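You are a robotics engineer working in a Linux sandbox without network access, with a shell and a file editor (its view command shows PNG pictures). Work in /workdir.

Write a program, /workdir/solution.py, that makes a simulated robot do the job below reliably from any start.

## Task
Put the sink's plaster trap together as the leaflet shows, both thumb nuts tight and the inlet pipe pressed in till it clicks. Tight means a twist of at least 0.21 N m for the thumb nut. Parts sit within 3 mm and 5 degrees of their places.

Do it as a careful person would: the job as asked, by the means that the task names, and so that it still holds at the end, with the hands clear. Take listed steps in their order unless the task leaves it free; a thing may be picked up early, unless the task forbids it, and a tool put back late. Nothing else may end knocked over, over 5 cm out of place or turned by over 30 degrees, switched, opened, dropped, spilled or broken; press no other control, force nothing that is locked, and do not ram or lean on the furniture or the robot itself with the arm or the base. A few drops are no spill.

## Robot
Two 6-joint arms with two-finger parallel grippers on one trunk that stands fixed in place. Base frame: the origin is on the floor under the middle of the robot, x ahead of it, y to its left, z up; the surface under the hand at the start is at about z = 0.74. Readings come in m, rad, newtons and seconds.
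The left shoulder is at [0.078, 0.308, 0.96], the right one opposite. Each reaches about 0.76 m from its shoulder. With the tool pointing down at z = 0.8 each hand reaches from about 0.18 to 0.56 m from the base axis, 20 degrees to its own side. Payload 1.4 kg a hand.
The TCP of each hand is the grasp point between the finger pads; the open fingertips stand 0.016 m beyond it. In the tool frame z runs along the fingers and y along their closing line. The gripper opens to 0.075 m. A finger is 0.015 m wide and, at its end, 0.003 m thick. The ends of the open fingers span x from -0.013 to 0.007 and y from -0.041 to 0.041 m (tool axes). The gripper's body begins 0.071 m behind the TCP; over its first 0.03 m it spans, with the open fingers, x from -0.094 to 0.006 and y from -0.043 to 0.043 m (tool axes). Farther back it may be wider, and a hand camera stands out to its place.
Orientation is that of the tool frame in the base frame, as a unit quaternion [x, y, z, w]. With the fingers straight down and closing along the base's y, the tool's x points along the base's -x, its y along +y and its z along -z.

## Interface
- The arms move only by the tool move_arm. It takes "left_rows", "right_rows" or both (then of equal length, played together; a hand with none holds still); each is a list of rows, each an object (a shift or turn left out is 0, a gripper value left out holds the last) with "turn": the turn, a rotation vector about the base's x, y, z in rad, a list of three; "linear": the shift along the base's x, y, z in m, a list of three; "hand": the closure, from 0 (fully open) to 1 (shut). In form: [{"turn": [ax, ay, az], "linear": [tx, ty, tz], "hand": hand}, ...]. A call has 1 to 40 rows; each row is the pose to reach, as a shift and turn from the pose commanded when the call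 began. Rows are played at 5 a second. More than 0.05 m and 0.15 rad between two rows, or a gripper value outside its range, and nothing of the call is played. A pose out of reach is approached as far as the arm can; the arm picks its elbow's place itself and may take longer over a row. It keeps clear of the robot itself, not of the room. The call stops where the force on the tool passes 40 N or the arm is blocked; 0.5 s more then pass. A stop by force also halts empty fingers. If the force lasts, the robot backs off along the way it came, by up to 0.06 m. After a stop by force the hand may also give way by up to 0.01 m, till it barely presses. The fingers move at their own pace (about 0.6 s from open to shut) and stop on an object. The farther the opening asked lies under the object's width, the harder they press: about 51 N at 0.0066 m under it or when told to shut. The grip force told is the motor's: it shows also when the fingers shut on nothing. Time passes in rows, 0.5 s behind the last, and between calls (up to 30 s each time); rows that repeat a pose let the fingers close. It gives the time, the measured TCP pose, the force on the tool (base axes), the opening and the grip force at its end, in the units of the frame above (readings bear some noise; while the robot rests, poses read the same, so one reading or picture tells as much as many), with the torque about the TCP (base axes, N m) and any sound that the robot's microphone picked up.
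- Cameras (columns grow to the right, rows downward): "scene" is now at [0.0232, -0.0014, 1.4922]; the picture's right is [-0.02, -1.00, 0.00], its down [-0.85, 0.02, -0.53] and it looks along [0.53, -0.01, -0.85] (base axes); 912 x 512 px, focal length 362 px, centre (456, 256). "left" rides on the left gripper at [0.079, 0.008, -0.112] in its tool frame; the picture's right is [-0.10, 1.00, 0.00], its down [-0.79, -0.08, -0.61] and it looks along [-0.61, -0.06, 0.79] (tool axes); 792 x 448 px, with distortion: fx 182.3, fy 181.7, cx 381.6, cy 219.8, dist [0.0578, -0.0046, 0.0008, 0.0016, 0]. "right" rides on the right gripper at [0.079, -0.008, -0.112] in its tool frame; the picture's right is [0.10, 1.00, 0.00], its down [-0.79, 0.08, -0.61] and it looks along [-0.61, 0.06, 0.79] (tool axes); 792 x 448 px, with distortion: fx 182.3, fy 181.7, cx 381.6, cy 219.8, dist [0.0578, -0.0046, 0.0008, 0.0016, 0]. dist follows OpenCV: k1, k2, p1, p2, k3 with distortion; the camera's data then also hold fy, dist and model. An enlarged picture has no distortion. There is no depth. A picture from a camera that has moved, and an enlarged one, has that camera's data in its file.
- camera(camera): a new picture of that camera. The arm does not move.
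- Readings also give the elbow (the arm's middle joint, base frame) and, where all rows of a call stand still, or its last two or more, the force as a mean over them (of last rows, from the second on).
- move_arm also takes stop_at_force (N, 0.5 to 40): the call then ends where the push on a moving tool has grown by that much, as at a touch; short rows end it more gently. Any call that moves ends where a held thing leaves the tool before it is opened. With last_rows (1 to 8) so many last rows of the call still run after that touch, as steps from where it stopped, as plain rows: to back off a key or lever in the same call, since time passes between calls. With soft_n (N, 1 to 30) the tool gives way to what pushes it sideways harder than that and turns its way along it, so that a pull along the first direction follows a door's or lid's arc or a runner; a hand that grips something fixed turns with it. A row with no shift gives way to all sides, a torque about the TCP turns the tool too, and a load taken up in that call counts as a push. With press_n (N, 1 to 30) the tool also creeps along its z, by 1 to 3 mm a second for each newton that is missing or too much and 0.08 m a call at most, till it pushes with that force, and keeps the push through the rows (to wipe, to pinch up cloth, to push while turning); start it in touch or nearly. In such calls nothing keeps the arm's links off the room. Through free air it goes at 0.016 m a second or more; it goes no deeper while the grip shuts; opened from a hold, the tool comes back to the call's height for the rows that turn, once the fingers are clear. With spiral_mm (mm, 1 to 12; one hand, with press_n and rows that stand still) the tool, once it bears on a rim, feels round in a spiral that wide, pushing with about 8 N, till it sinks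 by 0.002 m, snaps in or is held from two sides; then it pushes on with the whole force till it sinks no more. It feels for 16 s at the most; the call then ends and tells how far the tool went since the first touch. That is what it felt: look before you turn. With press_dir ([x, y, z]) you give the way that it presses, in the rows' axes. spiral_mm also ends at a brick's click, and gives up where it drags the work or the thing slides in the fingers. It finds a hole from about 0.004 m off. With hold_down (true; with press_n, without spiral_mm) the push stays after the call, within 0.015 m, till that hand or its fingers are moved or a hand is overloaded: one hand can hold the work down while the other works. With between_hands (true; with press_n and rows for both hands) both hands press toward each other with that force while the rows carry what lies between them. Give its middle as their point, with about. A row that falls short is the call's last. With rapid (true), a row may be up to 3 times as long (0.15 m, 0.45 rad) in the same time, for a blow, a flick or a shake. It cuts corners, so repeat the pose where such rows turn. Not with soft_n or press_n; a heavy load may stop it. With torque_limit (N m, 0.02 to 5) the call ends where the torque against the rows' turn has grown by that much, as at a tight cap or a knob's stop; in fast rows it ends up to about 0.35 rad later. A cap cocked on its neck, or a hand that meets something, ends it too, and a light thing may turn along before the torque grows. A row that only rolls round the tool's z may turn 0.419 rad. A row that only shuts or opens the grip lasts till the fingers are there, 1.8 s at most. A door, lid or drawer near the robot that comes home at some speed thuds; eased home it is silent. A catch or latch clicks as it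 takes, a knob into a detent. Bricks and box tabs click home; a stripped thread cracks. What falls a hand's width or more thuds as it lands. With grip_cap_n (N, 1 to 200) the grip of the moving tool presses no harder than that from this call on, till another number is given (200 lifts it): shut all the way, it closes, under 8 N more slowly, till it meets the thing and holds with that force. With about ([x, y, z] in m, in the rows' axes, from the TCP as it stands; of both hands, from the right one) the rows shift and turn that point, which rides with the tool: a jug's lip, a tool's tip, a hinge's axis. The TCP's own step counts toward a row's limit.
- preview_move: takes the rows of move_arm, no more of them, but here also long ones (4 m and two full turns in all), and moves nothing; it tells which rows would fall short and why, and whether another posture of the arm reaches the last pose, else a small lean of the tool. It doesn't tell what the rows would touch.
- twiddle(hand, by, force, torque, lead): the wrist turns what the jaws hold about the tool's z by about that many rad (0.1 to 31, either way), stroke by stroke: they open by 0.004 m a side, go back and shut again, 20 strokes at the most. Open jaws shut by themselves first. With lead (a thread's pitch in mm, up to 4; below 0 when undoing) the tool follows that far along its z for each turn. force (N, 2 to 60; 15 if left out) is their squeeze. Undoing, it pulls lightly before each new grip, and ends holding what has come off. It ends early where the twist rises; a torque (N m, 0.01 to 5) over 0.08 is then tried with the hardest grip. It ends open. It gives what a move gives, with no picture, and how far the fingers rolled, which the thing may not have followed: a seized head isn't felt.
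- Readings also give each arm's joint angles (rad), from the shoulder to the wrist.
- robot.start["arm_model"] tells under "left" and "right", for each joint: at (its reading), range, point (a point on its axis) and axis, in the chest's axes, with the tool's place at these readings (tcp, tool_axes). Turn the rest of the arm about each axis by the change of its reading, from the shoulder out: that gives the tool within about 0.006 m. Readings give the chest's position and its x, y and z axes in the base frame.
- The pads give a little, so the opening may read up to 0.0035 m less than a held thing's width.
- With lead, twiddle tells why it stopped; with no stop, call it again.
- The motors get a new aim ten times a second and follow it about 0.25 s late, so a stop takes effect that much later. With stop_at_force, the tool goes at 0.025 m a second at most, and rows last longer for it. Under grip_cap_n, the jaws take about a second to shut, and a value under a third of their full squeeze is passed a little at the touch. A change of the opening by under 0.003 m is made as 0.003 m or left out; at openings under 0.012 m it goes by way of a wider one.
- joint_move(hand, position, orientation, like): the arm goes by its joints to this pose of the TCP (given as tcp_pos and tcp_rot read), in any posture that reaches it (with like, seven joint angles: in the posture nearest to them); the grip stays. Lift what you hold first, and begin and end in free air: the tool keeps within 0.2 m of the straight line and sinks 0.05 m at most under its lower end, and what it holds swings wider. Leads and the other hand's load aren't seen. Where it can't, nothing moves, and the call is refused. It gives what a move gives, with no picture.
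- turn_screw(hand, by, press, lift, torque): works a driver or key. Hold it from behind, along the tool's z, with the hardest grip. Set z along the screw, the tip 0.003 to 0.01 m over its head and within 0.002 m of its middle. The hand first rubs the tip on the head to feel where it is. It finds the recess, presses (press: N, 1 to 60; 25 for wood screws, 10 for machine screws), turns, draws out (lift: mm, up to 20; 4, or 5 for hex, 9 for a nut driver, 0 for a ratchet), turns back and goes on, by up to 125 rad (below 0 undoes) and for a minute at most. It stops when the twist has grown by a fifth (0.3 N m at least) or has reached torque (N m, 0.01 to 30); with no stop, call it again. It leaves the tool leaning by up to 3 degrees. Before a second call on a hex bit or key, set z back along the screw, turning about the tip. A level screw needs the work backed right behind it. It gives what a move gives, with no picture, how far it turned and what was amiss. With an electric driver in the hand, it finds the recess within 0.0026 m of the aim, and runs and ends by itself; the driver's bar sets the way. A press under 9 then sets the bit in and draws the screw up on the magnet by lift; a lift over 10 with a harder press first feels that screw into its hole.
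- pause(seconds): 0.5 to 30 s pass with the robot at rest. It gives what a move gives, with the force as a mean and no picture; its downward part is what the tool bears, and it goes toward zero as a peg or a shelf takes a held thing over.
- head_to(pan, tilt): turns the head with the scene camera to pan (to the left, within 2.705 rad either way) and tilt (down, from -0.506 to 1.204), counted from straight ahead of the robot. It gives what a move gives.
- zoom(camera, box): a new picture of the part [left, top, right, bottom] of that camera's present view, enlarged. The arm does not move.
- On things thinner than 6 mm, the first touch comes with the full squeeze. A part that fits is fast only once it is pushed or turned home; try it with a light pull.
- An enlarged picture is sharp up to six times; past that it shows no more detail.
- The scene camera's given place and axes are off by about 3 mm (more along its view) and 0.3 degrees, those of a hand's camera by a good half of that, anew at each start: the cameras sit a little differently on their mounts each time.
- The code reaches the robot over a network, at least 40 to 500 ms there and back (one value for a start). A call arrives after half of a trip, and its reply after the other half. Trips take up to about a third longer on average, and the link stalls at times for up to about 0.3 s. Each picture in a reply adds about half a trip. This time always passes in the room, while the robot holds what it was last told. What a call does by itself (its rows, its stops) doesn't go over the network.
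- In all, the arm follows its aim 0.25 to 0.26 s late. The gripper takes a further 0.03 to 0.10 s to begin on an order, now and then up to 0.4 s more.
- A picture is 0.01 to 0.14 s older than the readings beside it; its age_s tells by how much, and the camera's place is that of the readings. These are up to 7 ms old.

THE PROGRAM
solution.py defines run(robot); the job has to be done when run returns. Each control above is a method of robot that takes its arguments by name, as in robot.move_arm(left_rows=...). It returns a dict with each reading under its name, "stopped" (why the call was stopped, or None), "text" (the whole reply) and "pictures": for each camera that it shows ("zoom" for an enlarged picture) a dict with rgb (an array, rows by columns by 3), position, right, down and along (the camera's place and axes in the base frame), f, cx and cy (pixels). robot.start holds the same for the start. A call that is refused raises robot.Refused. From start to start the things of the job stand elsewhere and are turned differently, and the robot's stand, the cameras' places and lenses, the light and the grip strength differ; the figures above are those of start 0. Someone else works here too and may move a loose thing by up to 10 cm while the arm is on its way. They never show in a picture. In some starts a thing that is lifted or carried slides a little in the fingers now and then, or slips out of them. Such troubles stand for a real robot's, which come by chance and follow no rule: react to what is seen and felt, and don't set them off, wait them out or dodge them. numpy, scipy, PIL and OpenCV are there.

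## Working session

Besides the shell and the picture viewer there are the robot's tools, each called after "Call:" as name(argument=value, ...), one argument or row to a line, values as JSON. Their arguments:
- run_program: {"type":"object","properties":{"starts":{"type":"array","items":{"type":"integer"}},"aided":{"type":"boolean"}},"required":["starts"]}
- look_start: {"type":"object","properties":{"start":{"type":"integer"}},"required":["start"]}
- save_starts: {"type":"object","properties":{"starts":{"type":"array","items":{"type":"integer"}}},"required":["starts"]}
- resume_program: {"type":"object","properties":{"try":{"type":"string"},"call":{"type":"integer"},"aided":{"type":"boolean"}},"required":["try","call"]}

Start 0 reads:
t: 0.0
left_tcp_pos: [0.2919, 0.4178, 0.9822]
left_tcp_rot: [-0.002, 1.0, 0.008, -0.004]
left_wrist_force: [0.0, 0.2, 0.0]
left_torque: [0.03, -0.01, 0.02]
left_grip_width: 0.0749
left_grasp_force: 0.1
left_joint angles: [-0.394, 0.106, 0.0, 1.705, 1.33, 1.588, -0.391]
left_elbow: [0.1038, 0.318, 1.2232]
right_tcp_pos: [0.2783, -0.1843, 1.0101]
right_tcp_rot: [-0.001, 1.0, 0.006, 0.002]
right_wrist_force: [-0.8, -0.1, 0.4]
right_torque: [0.03, -0.03, 0.04]
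right_grip_width: 0.0749
right_grasp_force: 0.0
right_joint angles: [0.41, 0.052, 0.0, 1.651, 1.429, 1.56, 0.407]
right_elbow: [0.091, -0.2859, 1.2239]
chest position: [0.0001, -0.0, 0.9599]
chest axes: [[1.0, 0.0, 0.0], [0.0, 1.0, 0.0], [0.0, 0.0, 1.0]]
head pan, tilt: [-0.021, 1.007]
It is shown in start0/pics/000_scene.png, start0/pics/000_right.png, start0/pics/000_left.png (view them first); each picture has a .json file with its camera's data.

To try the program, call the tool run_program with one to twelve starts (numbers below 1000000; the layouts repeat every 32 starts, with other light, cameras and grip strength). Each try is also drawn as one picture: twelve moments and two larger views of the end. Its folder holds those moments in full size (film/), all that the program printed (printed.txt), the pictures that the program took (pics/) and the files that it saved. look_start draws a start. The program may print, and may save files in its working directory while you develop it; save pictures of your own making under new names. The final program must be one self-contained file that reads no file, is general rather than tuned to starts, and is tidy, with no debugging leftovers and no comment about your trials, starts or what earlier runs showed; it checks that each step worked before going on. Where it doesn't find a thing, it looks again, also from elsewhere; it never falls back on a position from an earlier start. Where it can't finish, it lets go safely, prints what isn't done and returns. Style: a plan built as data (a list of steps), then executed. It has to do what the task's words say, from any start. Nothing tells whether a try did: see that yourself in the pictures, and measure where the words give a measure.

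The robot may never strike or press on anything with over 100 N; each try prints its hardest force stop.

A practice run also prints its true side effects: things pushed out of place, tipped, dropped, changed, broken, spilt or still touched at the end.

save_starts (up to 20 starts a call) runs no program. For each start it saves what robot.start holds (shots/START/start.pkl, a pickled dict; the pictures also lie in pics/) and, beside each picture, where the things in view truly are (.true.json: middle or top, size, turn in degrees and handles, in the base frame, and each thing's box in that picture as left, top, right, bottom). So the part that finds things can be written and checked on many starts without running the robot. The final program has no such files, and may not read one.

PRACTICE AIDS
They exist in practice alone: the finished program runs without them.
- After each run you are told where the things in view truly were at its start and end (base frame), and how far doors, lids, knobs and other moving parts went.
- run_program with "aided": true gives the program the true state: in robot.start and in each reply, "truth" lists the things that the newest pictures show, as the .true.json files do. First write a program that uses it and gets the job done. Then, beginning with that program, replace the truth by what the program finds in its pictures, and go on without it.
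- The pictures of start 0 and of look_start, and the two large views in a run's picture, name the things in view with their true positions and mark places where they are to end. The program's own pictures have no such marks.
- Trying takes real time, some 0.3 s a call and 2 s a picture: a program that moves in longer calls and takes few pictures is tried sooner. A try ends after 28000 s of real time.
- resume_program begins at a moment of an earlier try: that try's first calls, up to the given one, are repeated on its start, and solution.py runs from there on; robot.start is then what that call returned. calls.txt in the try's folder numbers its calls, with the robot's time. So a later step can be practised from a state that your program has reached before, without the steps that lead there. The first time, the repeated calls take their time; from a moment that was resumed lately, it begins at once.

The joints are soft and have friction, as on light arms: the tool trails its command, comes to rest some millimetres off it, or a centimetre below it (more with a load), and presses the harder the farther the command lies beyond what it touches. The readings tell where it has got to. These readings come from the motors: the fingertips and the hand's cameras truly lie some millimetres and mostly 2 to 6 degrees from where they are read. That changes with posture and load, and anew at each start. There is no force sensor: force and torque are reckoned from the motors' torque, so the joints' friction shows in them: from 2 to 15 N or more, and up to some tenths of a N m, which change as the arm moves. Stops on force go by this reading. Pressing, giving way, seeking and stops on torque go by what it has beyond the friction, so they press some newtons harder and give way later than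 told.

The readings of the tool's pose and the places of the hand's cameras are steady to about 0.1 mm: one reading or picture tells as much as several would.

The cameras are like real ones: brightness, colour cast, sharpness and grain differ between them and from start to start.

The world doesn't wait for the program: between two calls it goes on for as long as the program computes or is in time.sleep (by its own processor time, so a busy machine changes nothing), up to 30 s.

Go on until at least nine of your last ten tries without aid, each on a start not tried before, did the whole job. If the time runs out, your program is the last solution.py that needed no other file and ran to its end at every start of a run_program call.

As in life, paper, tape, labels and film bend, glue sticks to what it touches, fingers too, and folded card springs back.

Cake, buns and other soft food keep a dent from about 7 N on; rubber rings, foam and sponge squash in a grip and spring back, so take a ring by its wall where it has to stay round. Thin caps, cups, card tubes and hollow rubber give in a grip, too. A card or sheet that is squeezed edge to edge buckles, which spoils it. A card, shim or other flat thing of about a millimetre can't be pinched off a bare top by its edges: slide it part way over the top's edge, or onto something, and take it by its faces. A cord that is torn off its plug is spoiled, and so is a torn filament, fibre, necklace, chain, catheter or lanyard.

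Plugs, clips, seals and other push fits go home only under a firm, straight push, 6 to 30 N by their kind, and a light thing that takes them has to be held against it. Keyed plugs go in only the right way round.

```bash
cd /workdir; ls -laR . | head -50; cat start0/pics/*.json; nproc; free -g; python3 -c "import sys, numpy, scipy, cv2, PIL; print(sys.version, numpy.__version__, scipy.__version__, cv2.__version__)"
```

```text
.:
total 16
drwxr-xr-x  4 agent agent 4096 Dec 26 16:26 .
drwxr-xr-x 22 root  root  4096 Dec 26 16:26 ..
drwxr-xr-x  2 agent agent 4096 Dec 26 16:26 pics
drwxr-xr-x  3 agent agent 4096 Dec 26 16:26 start0

./pics:
total 8
drwxr-xr-x 2 agent agent 4096 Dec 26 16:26 .
drwxr-xr-x 4 agent agent 4096 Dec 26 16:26 ..

./start0:
total 12
drwxr-xr-x 3 agent agent 4096 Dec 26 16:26 .
drwxr-xr-x 4 agent agent 4096 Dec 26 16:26 ..
drwxr-xr-x 2 agent agent 4096 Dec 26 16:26 pics

./start0/pics:
total 1764
drwxr-xr-x 2 agent agent   4096 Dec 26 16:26 .
drwxr-xr-x 3 agent agent   4096 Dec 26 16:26 ..
-rw-r--r-- 1 agent agent    277 Jan  1  1970 000_left.json
-rw-r--r-- 1 agent agent 486654 Jan  1  1970 000_left.png
-rw-r--r-- 1 agent agent    273 Jan  1  1970 000_right.json
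-rw-r--r-- 1 agent agent 509065 Jan  1  1970 000_right.png
-rw-r--r-- 1 agent agent    199 Jan  1  1970 000_scene.json
-rw-r--r-- 1 agent agent 786227 Jan  1  1970 000_scene.png
{"position": [0.2134, 0.4241, 1.0954], "right": [0.0936, 0.9955, 0.0156], "down": [0.7906, -0.0839, 0.6065], "along": [0.6051, -0.0444, -0.7949], "f": 182.3, "cx": 381.6, "cy": 219.8, "fy": 181.7, "dist": [0.0578, -0.0046, 0.0008, 0.0016, 0], "model": "radial", "age_s": 0.032}{"position": [0.1986, -0.194, 1.1218], "right": [-0.1002, 0.9948, 0.013], "down": [0.7839, 0.0709, 0.6168], "along": [0.6128, 0.072, -0.787], "f": 182.3, "cx": 381.6, "cy": 219.8, "fy": 181.7, "dist": [0.0578, -0.0046, 0.0008, 0.0016, 0], "model": "radial", "age_s": 0.026}{"position": [0.0232, -0.0014, 1.4922], "right": [-0.0205, -0.9998, 0.0], "down": [-0.8451, 0.0173, -0.5343], "along": [0.5342, -0.011, -0.8453], "f": 361.6, "cx": 456.0, "cy": 256.0, "age_s": 0.049}2
               total        used        free      shared  buff/cache   available
Mem:               3           0           3           0           0           3
Swap:              0           0           0
3.13.15 (main, Aug  5 2026, 12:25:43) [GCC 15.3.0] 2.3.5 1.16.1 4.12.0
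```

View /workdir/start0/pics/000_scene.png

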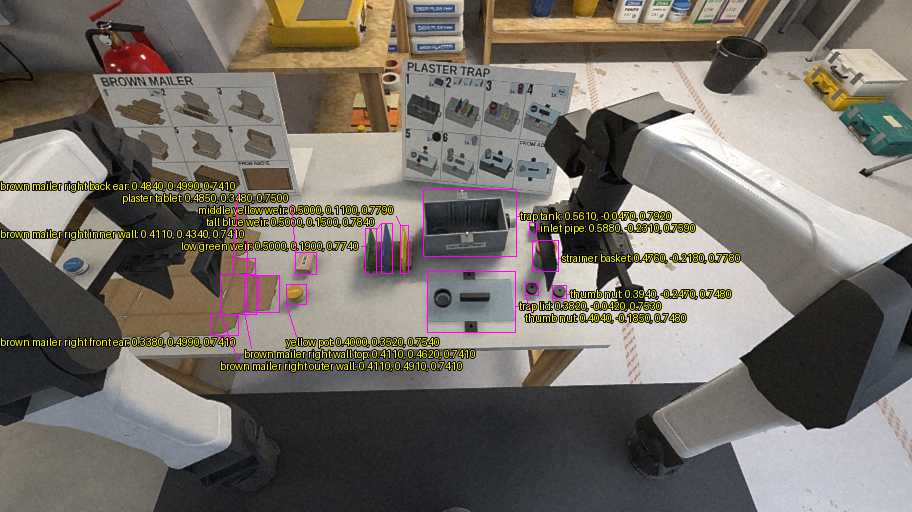

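View /workdir/start0/pics/000_right.png

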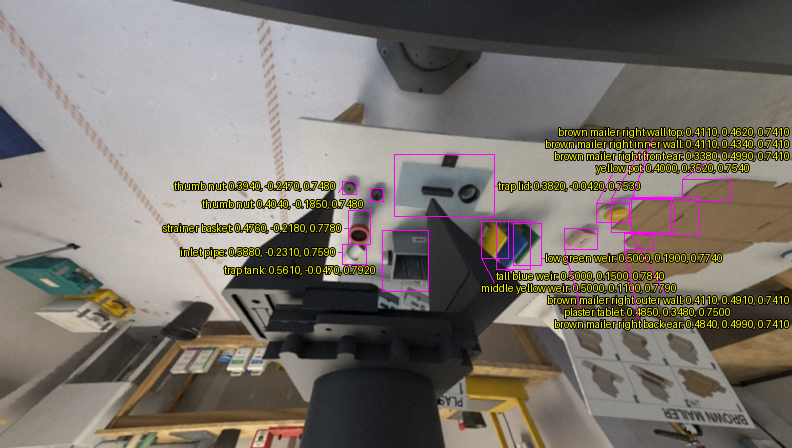

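View /workdir/start0/pics/000_left.png

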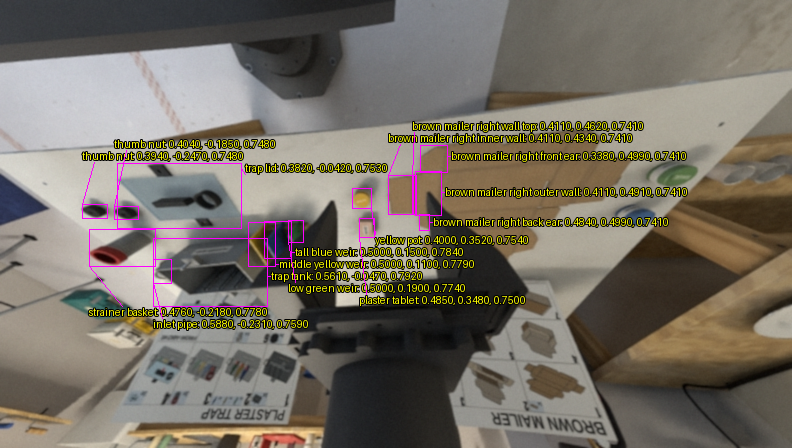

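```bash
cd /workdir; cat > solution.py <<'EOF'
import numpy as np
from PIL import Image
import pickle
def run(robot):
    print({k:v for k,v in robot.start.items() if k not in ('pictures',)})
    for i,box in enumerate([[395,55,585,200],[400,70,490,130],[485,70,575,135],[400,125,490,190],[485,130,575,195],[410,175,530,265],[410,260,530,340],[350,215,430,285],[510,210,590,310]]):
        r=robot.zoom(camera='scene',box=box)
        p=r['pictures']['zoom']
        print(p['rgb'].shape,{k:v for k,v in p.items() if k!='rgb'})
        print(r['text'])
EOF
```

```text
(no output)
```

Call:
run_program(
  starts=[0],
  aided=true,
)

```text
start 0: the program ran to its end; ended at 1 s after 9 calls; force stops 0; side effects: none; picture: runs/001_start0/film.png
truly, at the start (base frame, m): trap tank middle [0.561, -0.047, 0.792], turned -87.0 degrees; tall blue weir middle [0.5, 0.15, 0.784], turned -90.0 degrees; middle yellow weir middle [0.5, 0.11, 0.779], turned -90.0 degrees; low green weir middle [0.5, 0.19, 0.774], turned -90.0 degrees; strainer basket middle [0.476, -0.218, 0.778], turned -163.0 degrees; trap lid middle [0.382, -0.042, 0.753], turned -91.0 degrees; thumb nut middle [0.394, -0.247, 0.748], turned -44.0 degrees; thumb nut middle [0.404, -0.185, 0.748], turned -117.0 degrees; inlet pipe middle [0.588, -0.231, 0.759], turned 141.0 degrees; yellow pot middle [0.4, 0.352, 0.754], turned -78.0 degrees; brown mailer right front ear middle [0.338, 0.499, 0.741], turned to -0.0 degrees (shut 90.0, open 0.0); brown mailer right inner wall middle [0.411, 0.434, 0.741], turned to 0.0 degrees (shut 90.0, open 0.0); brown mailer right wall top middle [0.411, 0.462, 0.741], turned to 0.0 degrees (shut 90.0, open 0.0); brown mailer right outer wall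 middle [0.411, 0.491, 0.741], turned to -0.0 degrees (shut 90.0, open 0.0); plaster tablet middle [0.485, 0.348, 0.75], turned -4.0 degrees; brown mailer right back ear middle [0.484, 0.499, 0.741], turned to 0.0 degrees (shut 90.0, open 0.0)
truly, at the end (base frame, m): trap tank middle [0.561, -0.047, 0.792], turned -87.0 degrees; tall blue weir middle [0.5, 0.15, 0.784], turned -90.0 degrees; middle yellow weir middle [0.5, 0.11, 0.779], turned -90.0 degrees; low green weir middle [0.5, 0.19, 0.774], turned -90.0 degrees; strainer basket middle [0.476, -0.218, 0.778], turned -163.0 degrees; trap lid middle [0.382, -0.042, 0.753], turned -91.0 degrees; thumb nut middle [0.394, -0.247, 0.748], turned -44.0 degrees; thumb nut middle [0.404, -0.185, 0.748], turned -117.0 degrees; inlet pipe middle [0.588, -0.231, 0.759], turned 141.0 degrees; yellow pot middle [0.4, 0.352, 0.754], turned -78.0 degrees; brown mailer right front ear middle [0.338, 0.499, 0.741], turned to -0.0 degrees (shut 90.0, open 0.0); brown mailer right inner wall middle [0.411, 0.434, 0.741], turned to 0.0 degrees (shut 90.0, open 0.0); brown mailer right wall top middle [0.411, 0.462, 0.741], turned to 0.0 degrees (shut 90.0, open 0.0); brown mailer right outer wall middle [0.411, 0.491, 0.741], turned to -0.0 degrees (shut 90.0, open 0.0); plaster tablet middle [0.485, 0.348, 0.75], turned -4.0 degrees; brown mailer right back ear middle [0.484, 0.499, 0.741], turned to 0.0 degrees (shut 90.0, open 0.0)
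truly, parts that move: brown mailer right front ear turns from 90 (shut) to 0 (open) degrees: -0 at the start, -0 to -0 on the way, -0 at the end; brown mailer right inner wall turns from 90 (shut) to 0 (open) degrees: 0 at the start, 0 to 0 on the way, 0 at the end; brown mailer right wall top turns from 90 (shut) to 0 (open) degrees: 0 at the start, 0 to 0 on the way, 0 at the end; brown mailer right outer wall turns from 90 (shut) to 0 (open) degrees: -0 at the start, -0 to -0 on the way, -0 at the end; brown mailer right back ear turns from 90 (shut) to 0 (open) degrees: 0 at the start, 0 to 0 on the way, 0 at the end
d cy of its own
(512, 912, 3) {'position': array([ 2.3200e-02, -1.4000e-03,  1.4922e+00]), 'right': array([-0.0205, -0.9998,  0.    ]), 'down': array([-0.8451,  0.0173, -0.5343]), 'along': array([ 0.5342, -0.011 , -0.8453]), 'f': 3085.6, 'cx': 549.9, 'cy': 1587.2, 'age_s': 0.043}
8.53 times; it has an f, cx and cy of its own
(512, 912, 3) {'position': array([ 2.3200e-02, -1.4000e-03,  1.4922e+00]), 'right': array([-0.0205, -0.9998,  0.    ]), 'down': array([-0.8451,  0.0173, -0.5343]), 'along': array([ 0.5342, -0.011 , -0.8453]), 'f': 2848.2, 'cx': -126.9, 'cy': 1465.1, 'age_s': 0.049}
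7.88 times; it has an f, cx and cy of its own
(512, 912, 3) {'position': array([ 2.3200e-02, -1.4000e-03,  1.4922e+00]), 'right': array([-0.0205, -0.9998,  0.    ]), 'down': array([-0.8451,  0.0173, -0.5343]), 'along': array([ 0.5342, -0.011 , -0.8453]), 'f': 2848.2, 'cx': 542.6, 'cy': 1031.9, 'age_s': 0.046}
7.88 times; it has an f, cx and cy of its own
(512, 912, 3) {'position': array([ 2.3200e-02, -1.4000e-03,  1.4922e+00]), 'right': array([-0.0205, -0.9998,  0.    ]), 'down': array([-0.8451,  0.0173, -0.5343]), 'along': array([ 0.5342, -0.011 , -0.8453]), 'f': 2848.2, 'cx': -126.9, 'cy': 992.5, 'age_s': 0.03}
7.88 times; it has an f, cx and cy of its own
(512, 912, 3) {'position': array([ 2.3200e-02, -1.4000e-03,  1.4922e+00]), 'right': array([-0.0205, -0.9998,  0.    ]), 'down': array([-0.8451,  0.0173, -0.5343]), 'along': array([ 0.5342, -0.011 , -0.8453]), 'f': 2057.0, 'cx': 376.4, 'cy': 460.8, 'age_s': 0.047}
5.69 times; it has an f, cx and cy of its own
(512, 912, 3) {'position': array([ 2.3200e-02, -1.4000e-03,  1.4922e+00]), 'right': array([-0.0205, -0.9998,  0.    ]), 'down': array([-0.8451,  0.0173, -0.5343]), 'along': array([ 0.5342, -0.011 , -0.8453]), 'f': 2314.2, 'cx': 366.4, 'cy': -25.6, 'age_s': 0.031}
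6.40 times; it has an f, cx and cy of its own
(512, 912, 3) {'position': array([ 2.3200e-02, -1.4000e-03,  1.4922e+00]), 'right': array([-0.0205, -0.9998,  0.    ]), 'down': array([-0.8451,  0.0173, -0.5343]), 'along': array([ 0.5342, -0.011 , -0.8453]), 'f': 2644.8, 'cx': 938.7, 'cy': 299.9, 'age_s': 0.048}
7.31 times; it has an f, cx and cy of its own
(512, 912, 3) {'position': array([ 2.3200e-02, -1.4000e-03,  1.4922e+00]), 'right': array([-0.0205, -0.9998,  0.    ]), 'down': array([-0.8451,  0.0173, -0.5343]), 'along': array([ 0.5342, -0.011 , -0.8453]), 'f': 1851.3, 'cx': -25.3, 'cy': 235.5, 'age_s': 0.055}
5.12 times; it has an f, cx and cy of its own
```

Call:
save_starts(
  starts=[0,1,2,3,4,5,6,7,8,9,10,11,12,13,14,15],
)

```text
shots/0: start.pkl, pics/000_scene.true.json, pics/000_right.true.json, pics/000_left.true.json
shots/1: start.pkl, pics/000_scene.true.json, pics/000_right.true.json, pics/000_left.true.json
shots/2: start.pkl, pics/000_scene.true.json, pics/000_right.true.json, pics/000_left.true.json
shots/3: start.pkl, pics/000_scene.true.json, pics/000_right.true.json, pics/000_left.true.json
shots/4: start.pkl, pics/000_scene.true.json, pics/000_right.true.json, pics/000_left.true.json
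shots/5: start.pkl, pics/000_scene.true.json, pics/000_right.true.json, pics/000_left.true.json
shots/6: start.pkl, pics/000_scene.true.json, pics/000_right.true.json, pics/000_left.true.json
shots/7: start.pkl, pics/000_scene.true.json, pics/000_right.true.json, pics/000_left.true.json
shots/8: start.pkl, pics/000_scene.true.json, pics/000_right.true.json, pics/000_left.true.json
shots/9: start.pkl, pics/000_scene.true.json, pics/000_right.true.json, pics/000_left.true.json
shots/10: start.pkl, pics/000_scene.true.json, pics/000_right.true.json, pics/000_left.true.json
shots/11: start.pkl, pics/000_scene.true.json, pics/000_right.true.json, pics/000_left.true.json
shots/12: start.pkl, pics/000_scene.true.json, pics/000_right.true.json, pics/000_left.true.json
shots/13: start.pkl, pics/000_scene.true.json, pics/000_right.true.json, pics/000_left.true.json
shots/14: start.pkl, pics/000_scene.true.json, pics/000_right.true.json, pics/000_left.true.json
shots/15: start.pkl, pics/000_scene.true.json, pics/000_right.true.json, pics/000_left.true.json
```

```bash
cd /workdir; ls -R runs/001_start0 | head -60; head -c 9000 runs/001_start0/printed.txt; cat shots/0/pics/000_scene.true.json
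```

```text
runs/001_start0:
calls.txt
film
film.png
pics
printed.txt
solution.py

runs/001_start0/film:
00_0s.png
01_0s.png
02_0s.png
03_0s.png
04_0s.png
05_0s.png
06_1s.png
07_1s.png
08_1s.png
09_1s.png
10_1s.png
11_1s.png

runs/001_start0/pics:
000_left.json
000_left.png
000_right.json
000_right.png
000_scene.json
000_scene.png
001_zoom.json
001_zoom.png
002_zoom.json
002_zoom.png
003_zoom.json
003_zoom.png
004_zoom.json
004_zoom.png
005_zoom.json
005_zoom.png
006_zoom.json
006_zoom.png
007_zoom.json
007_zoom.png
008_zoom.json
008_zoom.png
009_zoom.json
009_zoom.png
{'stopped': None, 'text': 't: 0.0\nleft_tcp_pos: [0.2919, 0.4178, 0.9822]\nleft_tcp_rot: [-0.002, 1.0, 0.008, -0.004]\nleft_wrist_force: [0.0, 0.2, 0.0]\nleft_torque: [0.03, -0.01, 0.02]\nleft_grip_width: 0.0749\nleft_grasp_force: 0.1\nleft_joint angles: [-0.394, 0.106, 0.0, 1.705, 1.33, 1.588, -0.391]\nleft_elbow: [0.1038, 0.318, 1.2232]\nright_tcp_pos: [0.2783, -0.1843, 1.0101]\nright_tcp_rot: [-0.001, 1.0, 0.006, 0.002]\nright_wrist_force: [-0.8, -0.1, 0.4]\nright_torque: [0.03, -0.03, 0.04]\nright_grip_width: 0.0749\nright_grasp_force: 0.0\nright_joint angles: [0.41, 0.052, 0.0, 1.651, 1.429, 1.56, 0.407]\nright_elbow: [0.091, -0.2859, 1.2239]\nchest position: [0.0001, -0.0, 0.9599]\nchest axes: [[1.0, 0.0, 0.0], [0.0, 1.0, 0.0], [0.0, 0.0, 1.0]]\nhead pan, tilt: [-0.021, 1.007]', 't': 0.0, 'left_tcp_pos': [0.2919, 0.4178, 0.9822], 'left_tcp_rot': [-0.002, 1.0, 0.008, -0.004], 'left_wrist_force': [0.0, 0.2, 0.0], 'left_torque': [0.03, -0.01, 0.02], 'left_grip_width': 0.0749, 'left_grasp_force': 0.1, 'left_joint angles': [-0.394, 0.106, 0.0, 1.705, 1.33, 1.588, -0.391], 'left_elbow': [0.1038, 0.318, 1.2232], 'right_tcp_pos': [0.2783, -0.1843, 1.0101], 'right_tcp_rot': [-0.001, 1.0, 0.006, 0.002], 'right_wrist_force':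 [-0.8, -0.1, 0.4], 'right_torque': [0.03, -0.03, 0.04], 'right_grip_width': 0.0749, 'right_grasp_force': 0.0, 'right_joint angles': [0.41, 0.052, 0.0, 1.651, 1.429, 1.56, 0.407], 'right_elbow': [0.091, -0.2859, 1.2239], 'chest position': [0.0001, -0.0, 0.9599], 'chest axes': [[1.0, 0.0, 0.0], [0.0, 1.0, 0.0], [0.0, 0.0, 1.0]], 'head pan, tilt': [-0.021, 1.007], 'truth': [{'name': 'trap tank', 'centre': [0.561, -0.047, 0.792], 'size': [0.221, 0.152, 0.104], 'yaw': -87.0, 'tilt': 0, 'foot_top_z': [0.74, 0.844]}, {'name': 'tall blue weir', 'centre': [0.5, 0.15, 0.784], 'size': [0.005, 0.094, 0.076], 'yaw': -90.0, 'tilt': 0, 'foot_top_z': [0.746, 0.822]}, {'name': 'middle yellow weir', 'centre': [0.5, 0.11, 0.779], 'size': [0.005, 0.094, 0.066], 'yaw': -90.0, 'tilt': 0, 'foot_top_z': [0.746, 0.812]}, {'name': 'low green weir', 'centre': [0.5, 0.19, 0.774], 'size': [0.005, 0.094, 0.056], 'yaw': -90.0, 'tilt': 0, 'foot_top_z': [0.746, 0.802]}, {'name': 'strainer basket', 'centre': [0.476, -0.218, 0.778], 'size': [0.048, 0.048, 0.076], 'yaw': -163.0, 'tilt': 0, 'foot_top_z': [0.74, 0.816]}, {'name': 'trap lid', 'centre': [0.382, -0.042, 0.753], 'size': [0.194, 0.152, 0.027], 'yaw': -91.0, 'tilt': 0, 'foot_top_z': [0.74, 0.767]}, {'name': 'thumb nut', 'centre': [0.394, -0.247, 0.748], 'size': [0.028, 0.028, 0.016], 'yaw': -44.0, 'tilt': 0, 'foot_top_z': [0.74, 0.756]}, {'name': 'thumb nut', 'centre': [0.404, -0.185, 0.748], 'size': [0.028, 0.028, 0.016], 'yaw': -117.0, 'tilt': 0, 'foot_top_z': [0.74, 0.756]}, {'name': 'inlet pipe', 'centre': [0.588, -0.231, 0.759], 'size': [0.042, 0.042, 0.058], 'yaw': 141.0, 'tilt': 83, 'foot_top_z': [0.735, 0.784]}, {'name': 'yellow pot', 'centre': [0.4, 0.352, 0.754], 'size': [0.036, 0.036, 0.028], 'yaw': -78.0, 'tilt': 0, 'foot_top_z': [0.74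, 0.768]}, {'name': 'brown mailer right front ear', 'centre': [0.338, 0.499, 0.741], 'handles': [[0.342, 0.483, 0.741]], 'moves': 'turns', 'axis': [-1.0, 0.0, 0.0], 'pivot': [0.336, 0.52, 0.741], 'now': -0.0, 'shut_open': [90.0, 0.0]}, {'name': 'brown mailer right inner wall', 'centre': [0.411, 0.434, 0.741], 'handles': [[0.411, 0.417, 0.741]], 'moves': 'turns', 'axis': [-1.0, 0.0, 0.0], 'pivot': [0.411, 0.459, 0.741], 'now': 0.0, 'shut_open': [90.0, 0.0]}, {'name': 'brown mailer right wall top', 'centre': [0.411, 0.462, 0.741], 'moves': 'turns', 'axis': [-1.0, 0.0, 0.0], 'pivot': [0.411, 0.466, 0.741], 'now': 0.0, 'shut_open': [90.0, 0.0]}, {'name': 'brown mailer right outer wall', 'centre': [0.411, 0.491, 0.741], 'moves': 'turns', 'axis': [-1.0, 0.0, 0.0], 'pivot': [0.411, 0.517, 0.741], 'now': -0.0, 'shut_open': [90.0, 0.0]}, {'name': 'plaster tablet', 'centre': [0.485, 0.348, 0.75], 'size': [0.048, 0.032, 0.02], 'yaw': -4.0, 'tilt': 0, 'foot_top_z': [0.74, 0.76]}, {'name': 'brown mailer right back ear', 'centre': [0.484, 0.499, 0.741], 'handles': [[0.48, 0.483, 0.741]], 'moves': 'turns', 'axis': [-1.0, 0.0, 0.0], 'pivot': [0.486, 0.52, 0.741], 'now': 0.0, 'shut_open': [90.0, 0.0]}], 'arm_model': {'left': {'at': [-0.39444, 0.10629, 0.0, 1.70588, 1.32994, 1.58773, -0.3906], 'range': [[-2.58309, 3.01942], [-1.53589, 2.05949], [0.0, 0.0], [0.03491, 3.05433], [-1.53589, 1.53589], [0.03491, 3.10669], [-2.05949, 2.05949]], 'point': [[0.06, 0.3, -0.0409], [0.0785, 0.3077, 0.0], [0.0785, 0.3077, 0.0], [0.1043, 0.3184, 0.2625], [0.3372, 0.4154, 0.2622], [0.3736, 0.4306, 0.1882], [0.3369, 0.4159, 0.1529]], 'axis': [[0.0, 0.0, -1.0], [-0.3843, 0.9232, 0.0], [0.0, 0.0, 0.0], [-0.3843, 0.9232, 0.0], [-0.3843, 0.9232, 0.0], [0.9232, 0.3843, -0.0005], [0.007, -0.0154, 0.9999]], 'slides':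 [False, False, False, False, False, False, False], 'tcp': [0.292, 0.4178, 0.0222], 'tool_axes': [[-1.0, -0.0039, 0.0069], [-0.0038, 0.9999, 0.0155], [-0.007, 0.0154, -0.9999]]}, 'right': {'at': [0.40945, 0.05271, 0.0, 1.65161, 1.42925, 1.56085, 0.40719], 'range': [[-2.58309, 3.01942], [-1.53589, 2.05949], [0.0, 0.0], [0.03491, 3.05433], [-1.53589, 1.53589], [0.03491, 3.10669], [-2.05949, 2.05949]], 'point': [[0.06, -0.3, -0.0409], [0.0783, -0.292, 0.0], [0.0783, -0.292, 0.0], [0.0911, -0.2865, 0.2636], [0.3212, -0.1867, 0.2905], [0.358, -0.1707, 0.2168], [0.3218, -0.186, 0.1812]], 'axis': [[0.0, 0.0, 1.0], [-0.398, 0.9174, 0.0], [0.0, 0.0, 0.0], [-0.398, 0.9174, 0.0], [-0.398, 0.9174, 0.0], [-0.9173, -0.398, -0.0081], [0.0034, 0.0124, -0.9999]], 'slides': [False, False, False, False, False, False, False], 'tcp': [0.2783, -0.1845, 0.05], 'tool_axes': [[-1.0, -0.0022, -0.0035], [-0.0023, 0.9999, 0.0124], [0.0034, 0.0124, -0.9999]]}}}
(512, 912, 3) {'position': array([ 2.3200e-02, -1.4000e-03,  1.4922e+00]), 'right': array([-0.0205, -0.9998,  0.    ]), 'down': array([-0.8451,  0.0173, -0.5343]), 'along': array([ 0.5342, -0.011 , -0.8453]), 'f': 1276.8, 'cx': 335.9, 'cy': 709.7, 'age_s': 0.049}
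3.53 times; it has an f, cx and cy of its own
(512, 912, 3) {'position': array([ 2.3200e-02, -1.4000e-03,  1.4922e+00]), 'right': array([-0.0205, -0.9998,  0.    ]), 'down': array([-0.8451,  0.0173, -0.5343]), 'along': array([ 0.5342, -0.011 , -0.8453]), 'f': 3085.6, 'cx': 549.9, 'cy': 1587.2, 'age_s': 0.043}
8.53 times; it has an f, cx and cy of its own
(512, 912, 3) {'position': array([ 2.3200e-02, -1.4000e-03,  1.4922e+00]), 'right': array([-0.0205, -0.9998,  0.    ]), 'down': array([-0.8451,  0.0173, -0.5343]), 'along': array([ 0.5342, -0.011 , -0.8453]), 'f': 2848.2, 'cx': -126.9, 'cy': 1465.1, 'age_s': 0.049}
7.88 times; it has an f, cx and cy of its own
(512, 912, 3) {'position': array([ 2.3200e-02, -1.4000e-03,  1.4922e+00]), 'right': array([-0.0205, -0.9998,  0.    ]), 'down': array([-0.8451,  0.0173, -0.5343]), 'along': array([ 0.5342, -0.011 , -0.8453]), 'f': 2848.2, 'cx': 542.6, 'cy': 1031.9, 'age_s': 0.046}
7.88 times; it has an f, cx and cy of its own
(512, 912, 3) {'position': array([ 2.3200e-02, -1.4000e-03,  1.4922e+00]), 'right': array([-0.0205, -0.9998,  0.    ]), 'down': array([-0.8451,  0.0173, -0.5343]), 'along': array([ 0.5342, -0.011 , -0.8453]), 'f': 2848.2, 'cx': -126.9, 'cy': 992.5, 'age_s': 0.03}
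7.88 times; it has an f, cx and cy of its own
(512, 912, 3) {'position': array([ 2.3200e-02, -1.4000e-03,  1.4922e+00]), 'right': array([-0.0205, -0.9998,  0.    ]), 'down': array([-0.8451,  0.0173, -0.5343]), 'along': array([ 0.5342, -0.011 , -0.8453]), 'f': 2057.0, 'cx': 376.4, 'cy': 460.8, 'age_s': 0.047}
5.69 times; it has an f, cx and cy of its own
(512, 912, 3) {'position': array([ 2.3200e-02, -1.4000e-03,  1.4922e+00]), 'right': array([-0.0205, -0.9998,  0.    ]), 'down': array([-0.8451,  0.0173, -0.5343]), 'along': array([ 0.5342, -0.011 , -0.8453]), 'f': 2314.2, 'cx': 366.4, 'cy': -25.6, 'age_s': 0.031}
6.40 times; it has an f, cx and cy of its own
(512, 912, 3) {'position': array([ 2.3200e-02, -1.4000e-03,  1.4922e+00]), 'right': array([-0.0205, -0.9998,  0.    ]), 'down': array([-0.8451,  0.0173, -0.5343]), 'along': array([ 0.5342, -0.011 , -0.8453]), 'f': 2644.8, 'cx': 938.7, 'cy': 299.9, 'age_s': 0.048}
7.31 times; it has an f, cx and cy of its own
(512, 912, 3) {'position': array([ 2.3200e-02, -1.4000e-03,  1.4922e+00]), 'right': array([-0.0205, -0.9998,  0.    ]), 'down': array([-0.8451,  0.0173, -0.5343]), 'along': array([ 0.5342, -0.011 , -0.8453]), 'f': 1851.3, 'cx': -25.3, 'cy': 235.5, 'age_s': 0.055}
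5.12 times; it has an f, cx and cy of its own
{"time_s": 0.0, "things": [{"name": "trap tank", "centre": [0.561, -0.047, 0.792], "size": [0.221, 0.152, 0.104], "yaw": -87.0, "tilt": 0, "foot_top_z": [0.74, 0.844], "box": [423, 189, 516, 256]}, {"name": "tall blue weir", "centre": [0.5, 0.15, 0.784], "size": [0.005, 0.094, 0.076], "yaw": -90.0, "tilt": 0, "foot_top_z": [0.746, 0.822], "box": [381, 223, 392, 273]}, {"name": "middle yellow weir", "centre": [0.5, 0.11, 0.779], "size": [0.005, 0.094, 0.066], "yaw": -90.0, "tilt": 0, "foot_top_z": [0.746, 0.812], "box": [400, 225, 408, 273]}, {"name": "low green weir", "centre": [0.5, 0.19, 0.774], "size": [0.005, 0.094, 0.056], "yaw": -90.0, "tilt": 0, "foot_top_z": [0.746, 0.802], "box": [365, 228, 376, 274]}, {"name": "strainer basket", "centre": [0.476, -0.218, 0.778], "size": [0.048, 0.048, 0.076], "yaw": -163.0, "tilt": 0, "foot_top_z": [0.74, 0.816], "box": [532, 240, 558, 271]}, {"name": "trap lid", "centre": [0.382, -0.042, 0.753], "size": [0.194, 0.152, 0.027], "yaw": -91.0, "tilt": 0, "foot_top_z": [0.74, 0.767], "box": [427, 271, 515, 332]}, {"name": "thumb nut", "centre": [0.394, -0.247, 0.748], "size": [0.028, 0.028, 0.016], "yaw": -44.0, "tilt": 0, "foot_top_z": [0.74, 0.756], "box": [552, 285, 566, 298]}, {"name": "thumb nut", "centre": [0.404, -0.185, 0.748], "size": [0.028, 0.028, 0.016], "yaw": -117.0, "tilt": 0, "foot_top_z": [0.74, 0.756], "box": [525, 282, 538, 295]}, {"name": "inlet pipe", "centre": [0.588, -0.231, 0.759], "size": [0.042, 0.042, 0.058], "yaw": 141.0, "tilt": 83, "foot_top_z": [0.735, 0.784], "box": [529, 222, 536, 234]}, {"name": "yellow pot", "centre": [0.4, 0.352, 0.754], "size": [0.036, 0.036, 0.028], "yaw": -78.0, "tilt": 0, "foot_top_z": [0.74, 0.768], "box": [286, 284, 306, 304]},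 {"name": "brown mailer right front ear", "centre": [0.338, 0.499, 0.741], "handles": [[0.342, 0.483, 0.741]], "moves": "turns", "axis": [-1.0, 0.0, 0.0], "pivot": [0.336, 0.52, 0.741], "now": -0.0, "shut_open": [90.0, 0.0], "box": [211, 314, 238, 335]}, {"name": "brown mailer right inner wall", "centre": [0.411, 0.434, 0.741], "handles": [[0.411, 0.417, 0.741]], "moves": "turns", "axis": [-1.0, 0.0, 0.0], "pivot": [0.411, 0.459, 0.741], "now": 0.0, "shut_open": [90.0, 0.0], "box": [247, 275, 279, 312]}, {"name": "brown mailer right wall top", "centre": [0.411, 0.462, 0.741], "moves": "turns", "axis": [-1.0, 0.0, 0.0], "pivot": [0.411, 0.466, 0.741], "now": 0.0, "shut_open": [90.0, 0.0], "box": [244, 275, 258, 312]}, {"name": "brown mailer right outer wall", "centre": [0.411, 0.491, 0.741], "moves": "turns", "axis": [-1.0, 0.0, 0.0], "pivot": [0.411, 0.517, 0.741], "now": -0.0, "shut_open": [90.0, 0.0], "box": [220, 274, 256, 314]}, {"name": "plaster tablet", "centre": [0.485, 0.348, 0.75], "size": [0.048, 0.032, 0.02], "yaw": -4.0, "tilt": 0, "foot_top_z": [0.74, 0.76], "box": [295, 252, 316, 274]}, {"name": "brown mailer right back ear", "centre": [0.484, 0.499, 0.741], "handles": [[0.48, 0.483, 0.741]], "moves": "turns", "axis": [-1.0, 0.0, 0.0], "pivot": [0.486, 0.52, 0.741], "now": 0.0, "shut_open": [90.0, 0.0], "box": [233, 258, 255, 274]}]}
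```

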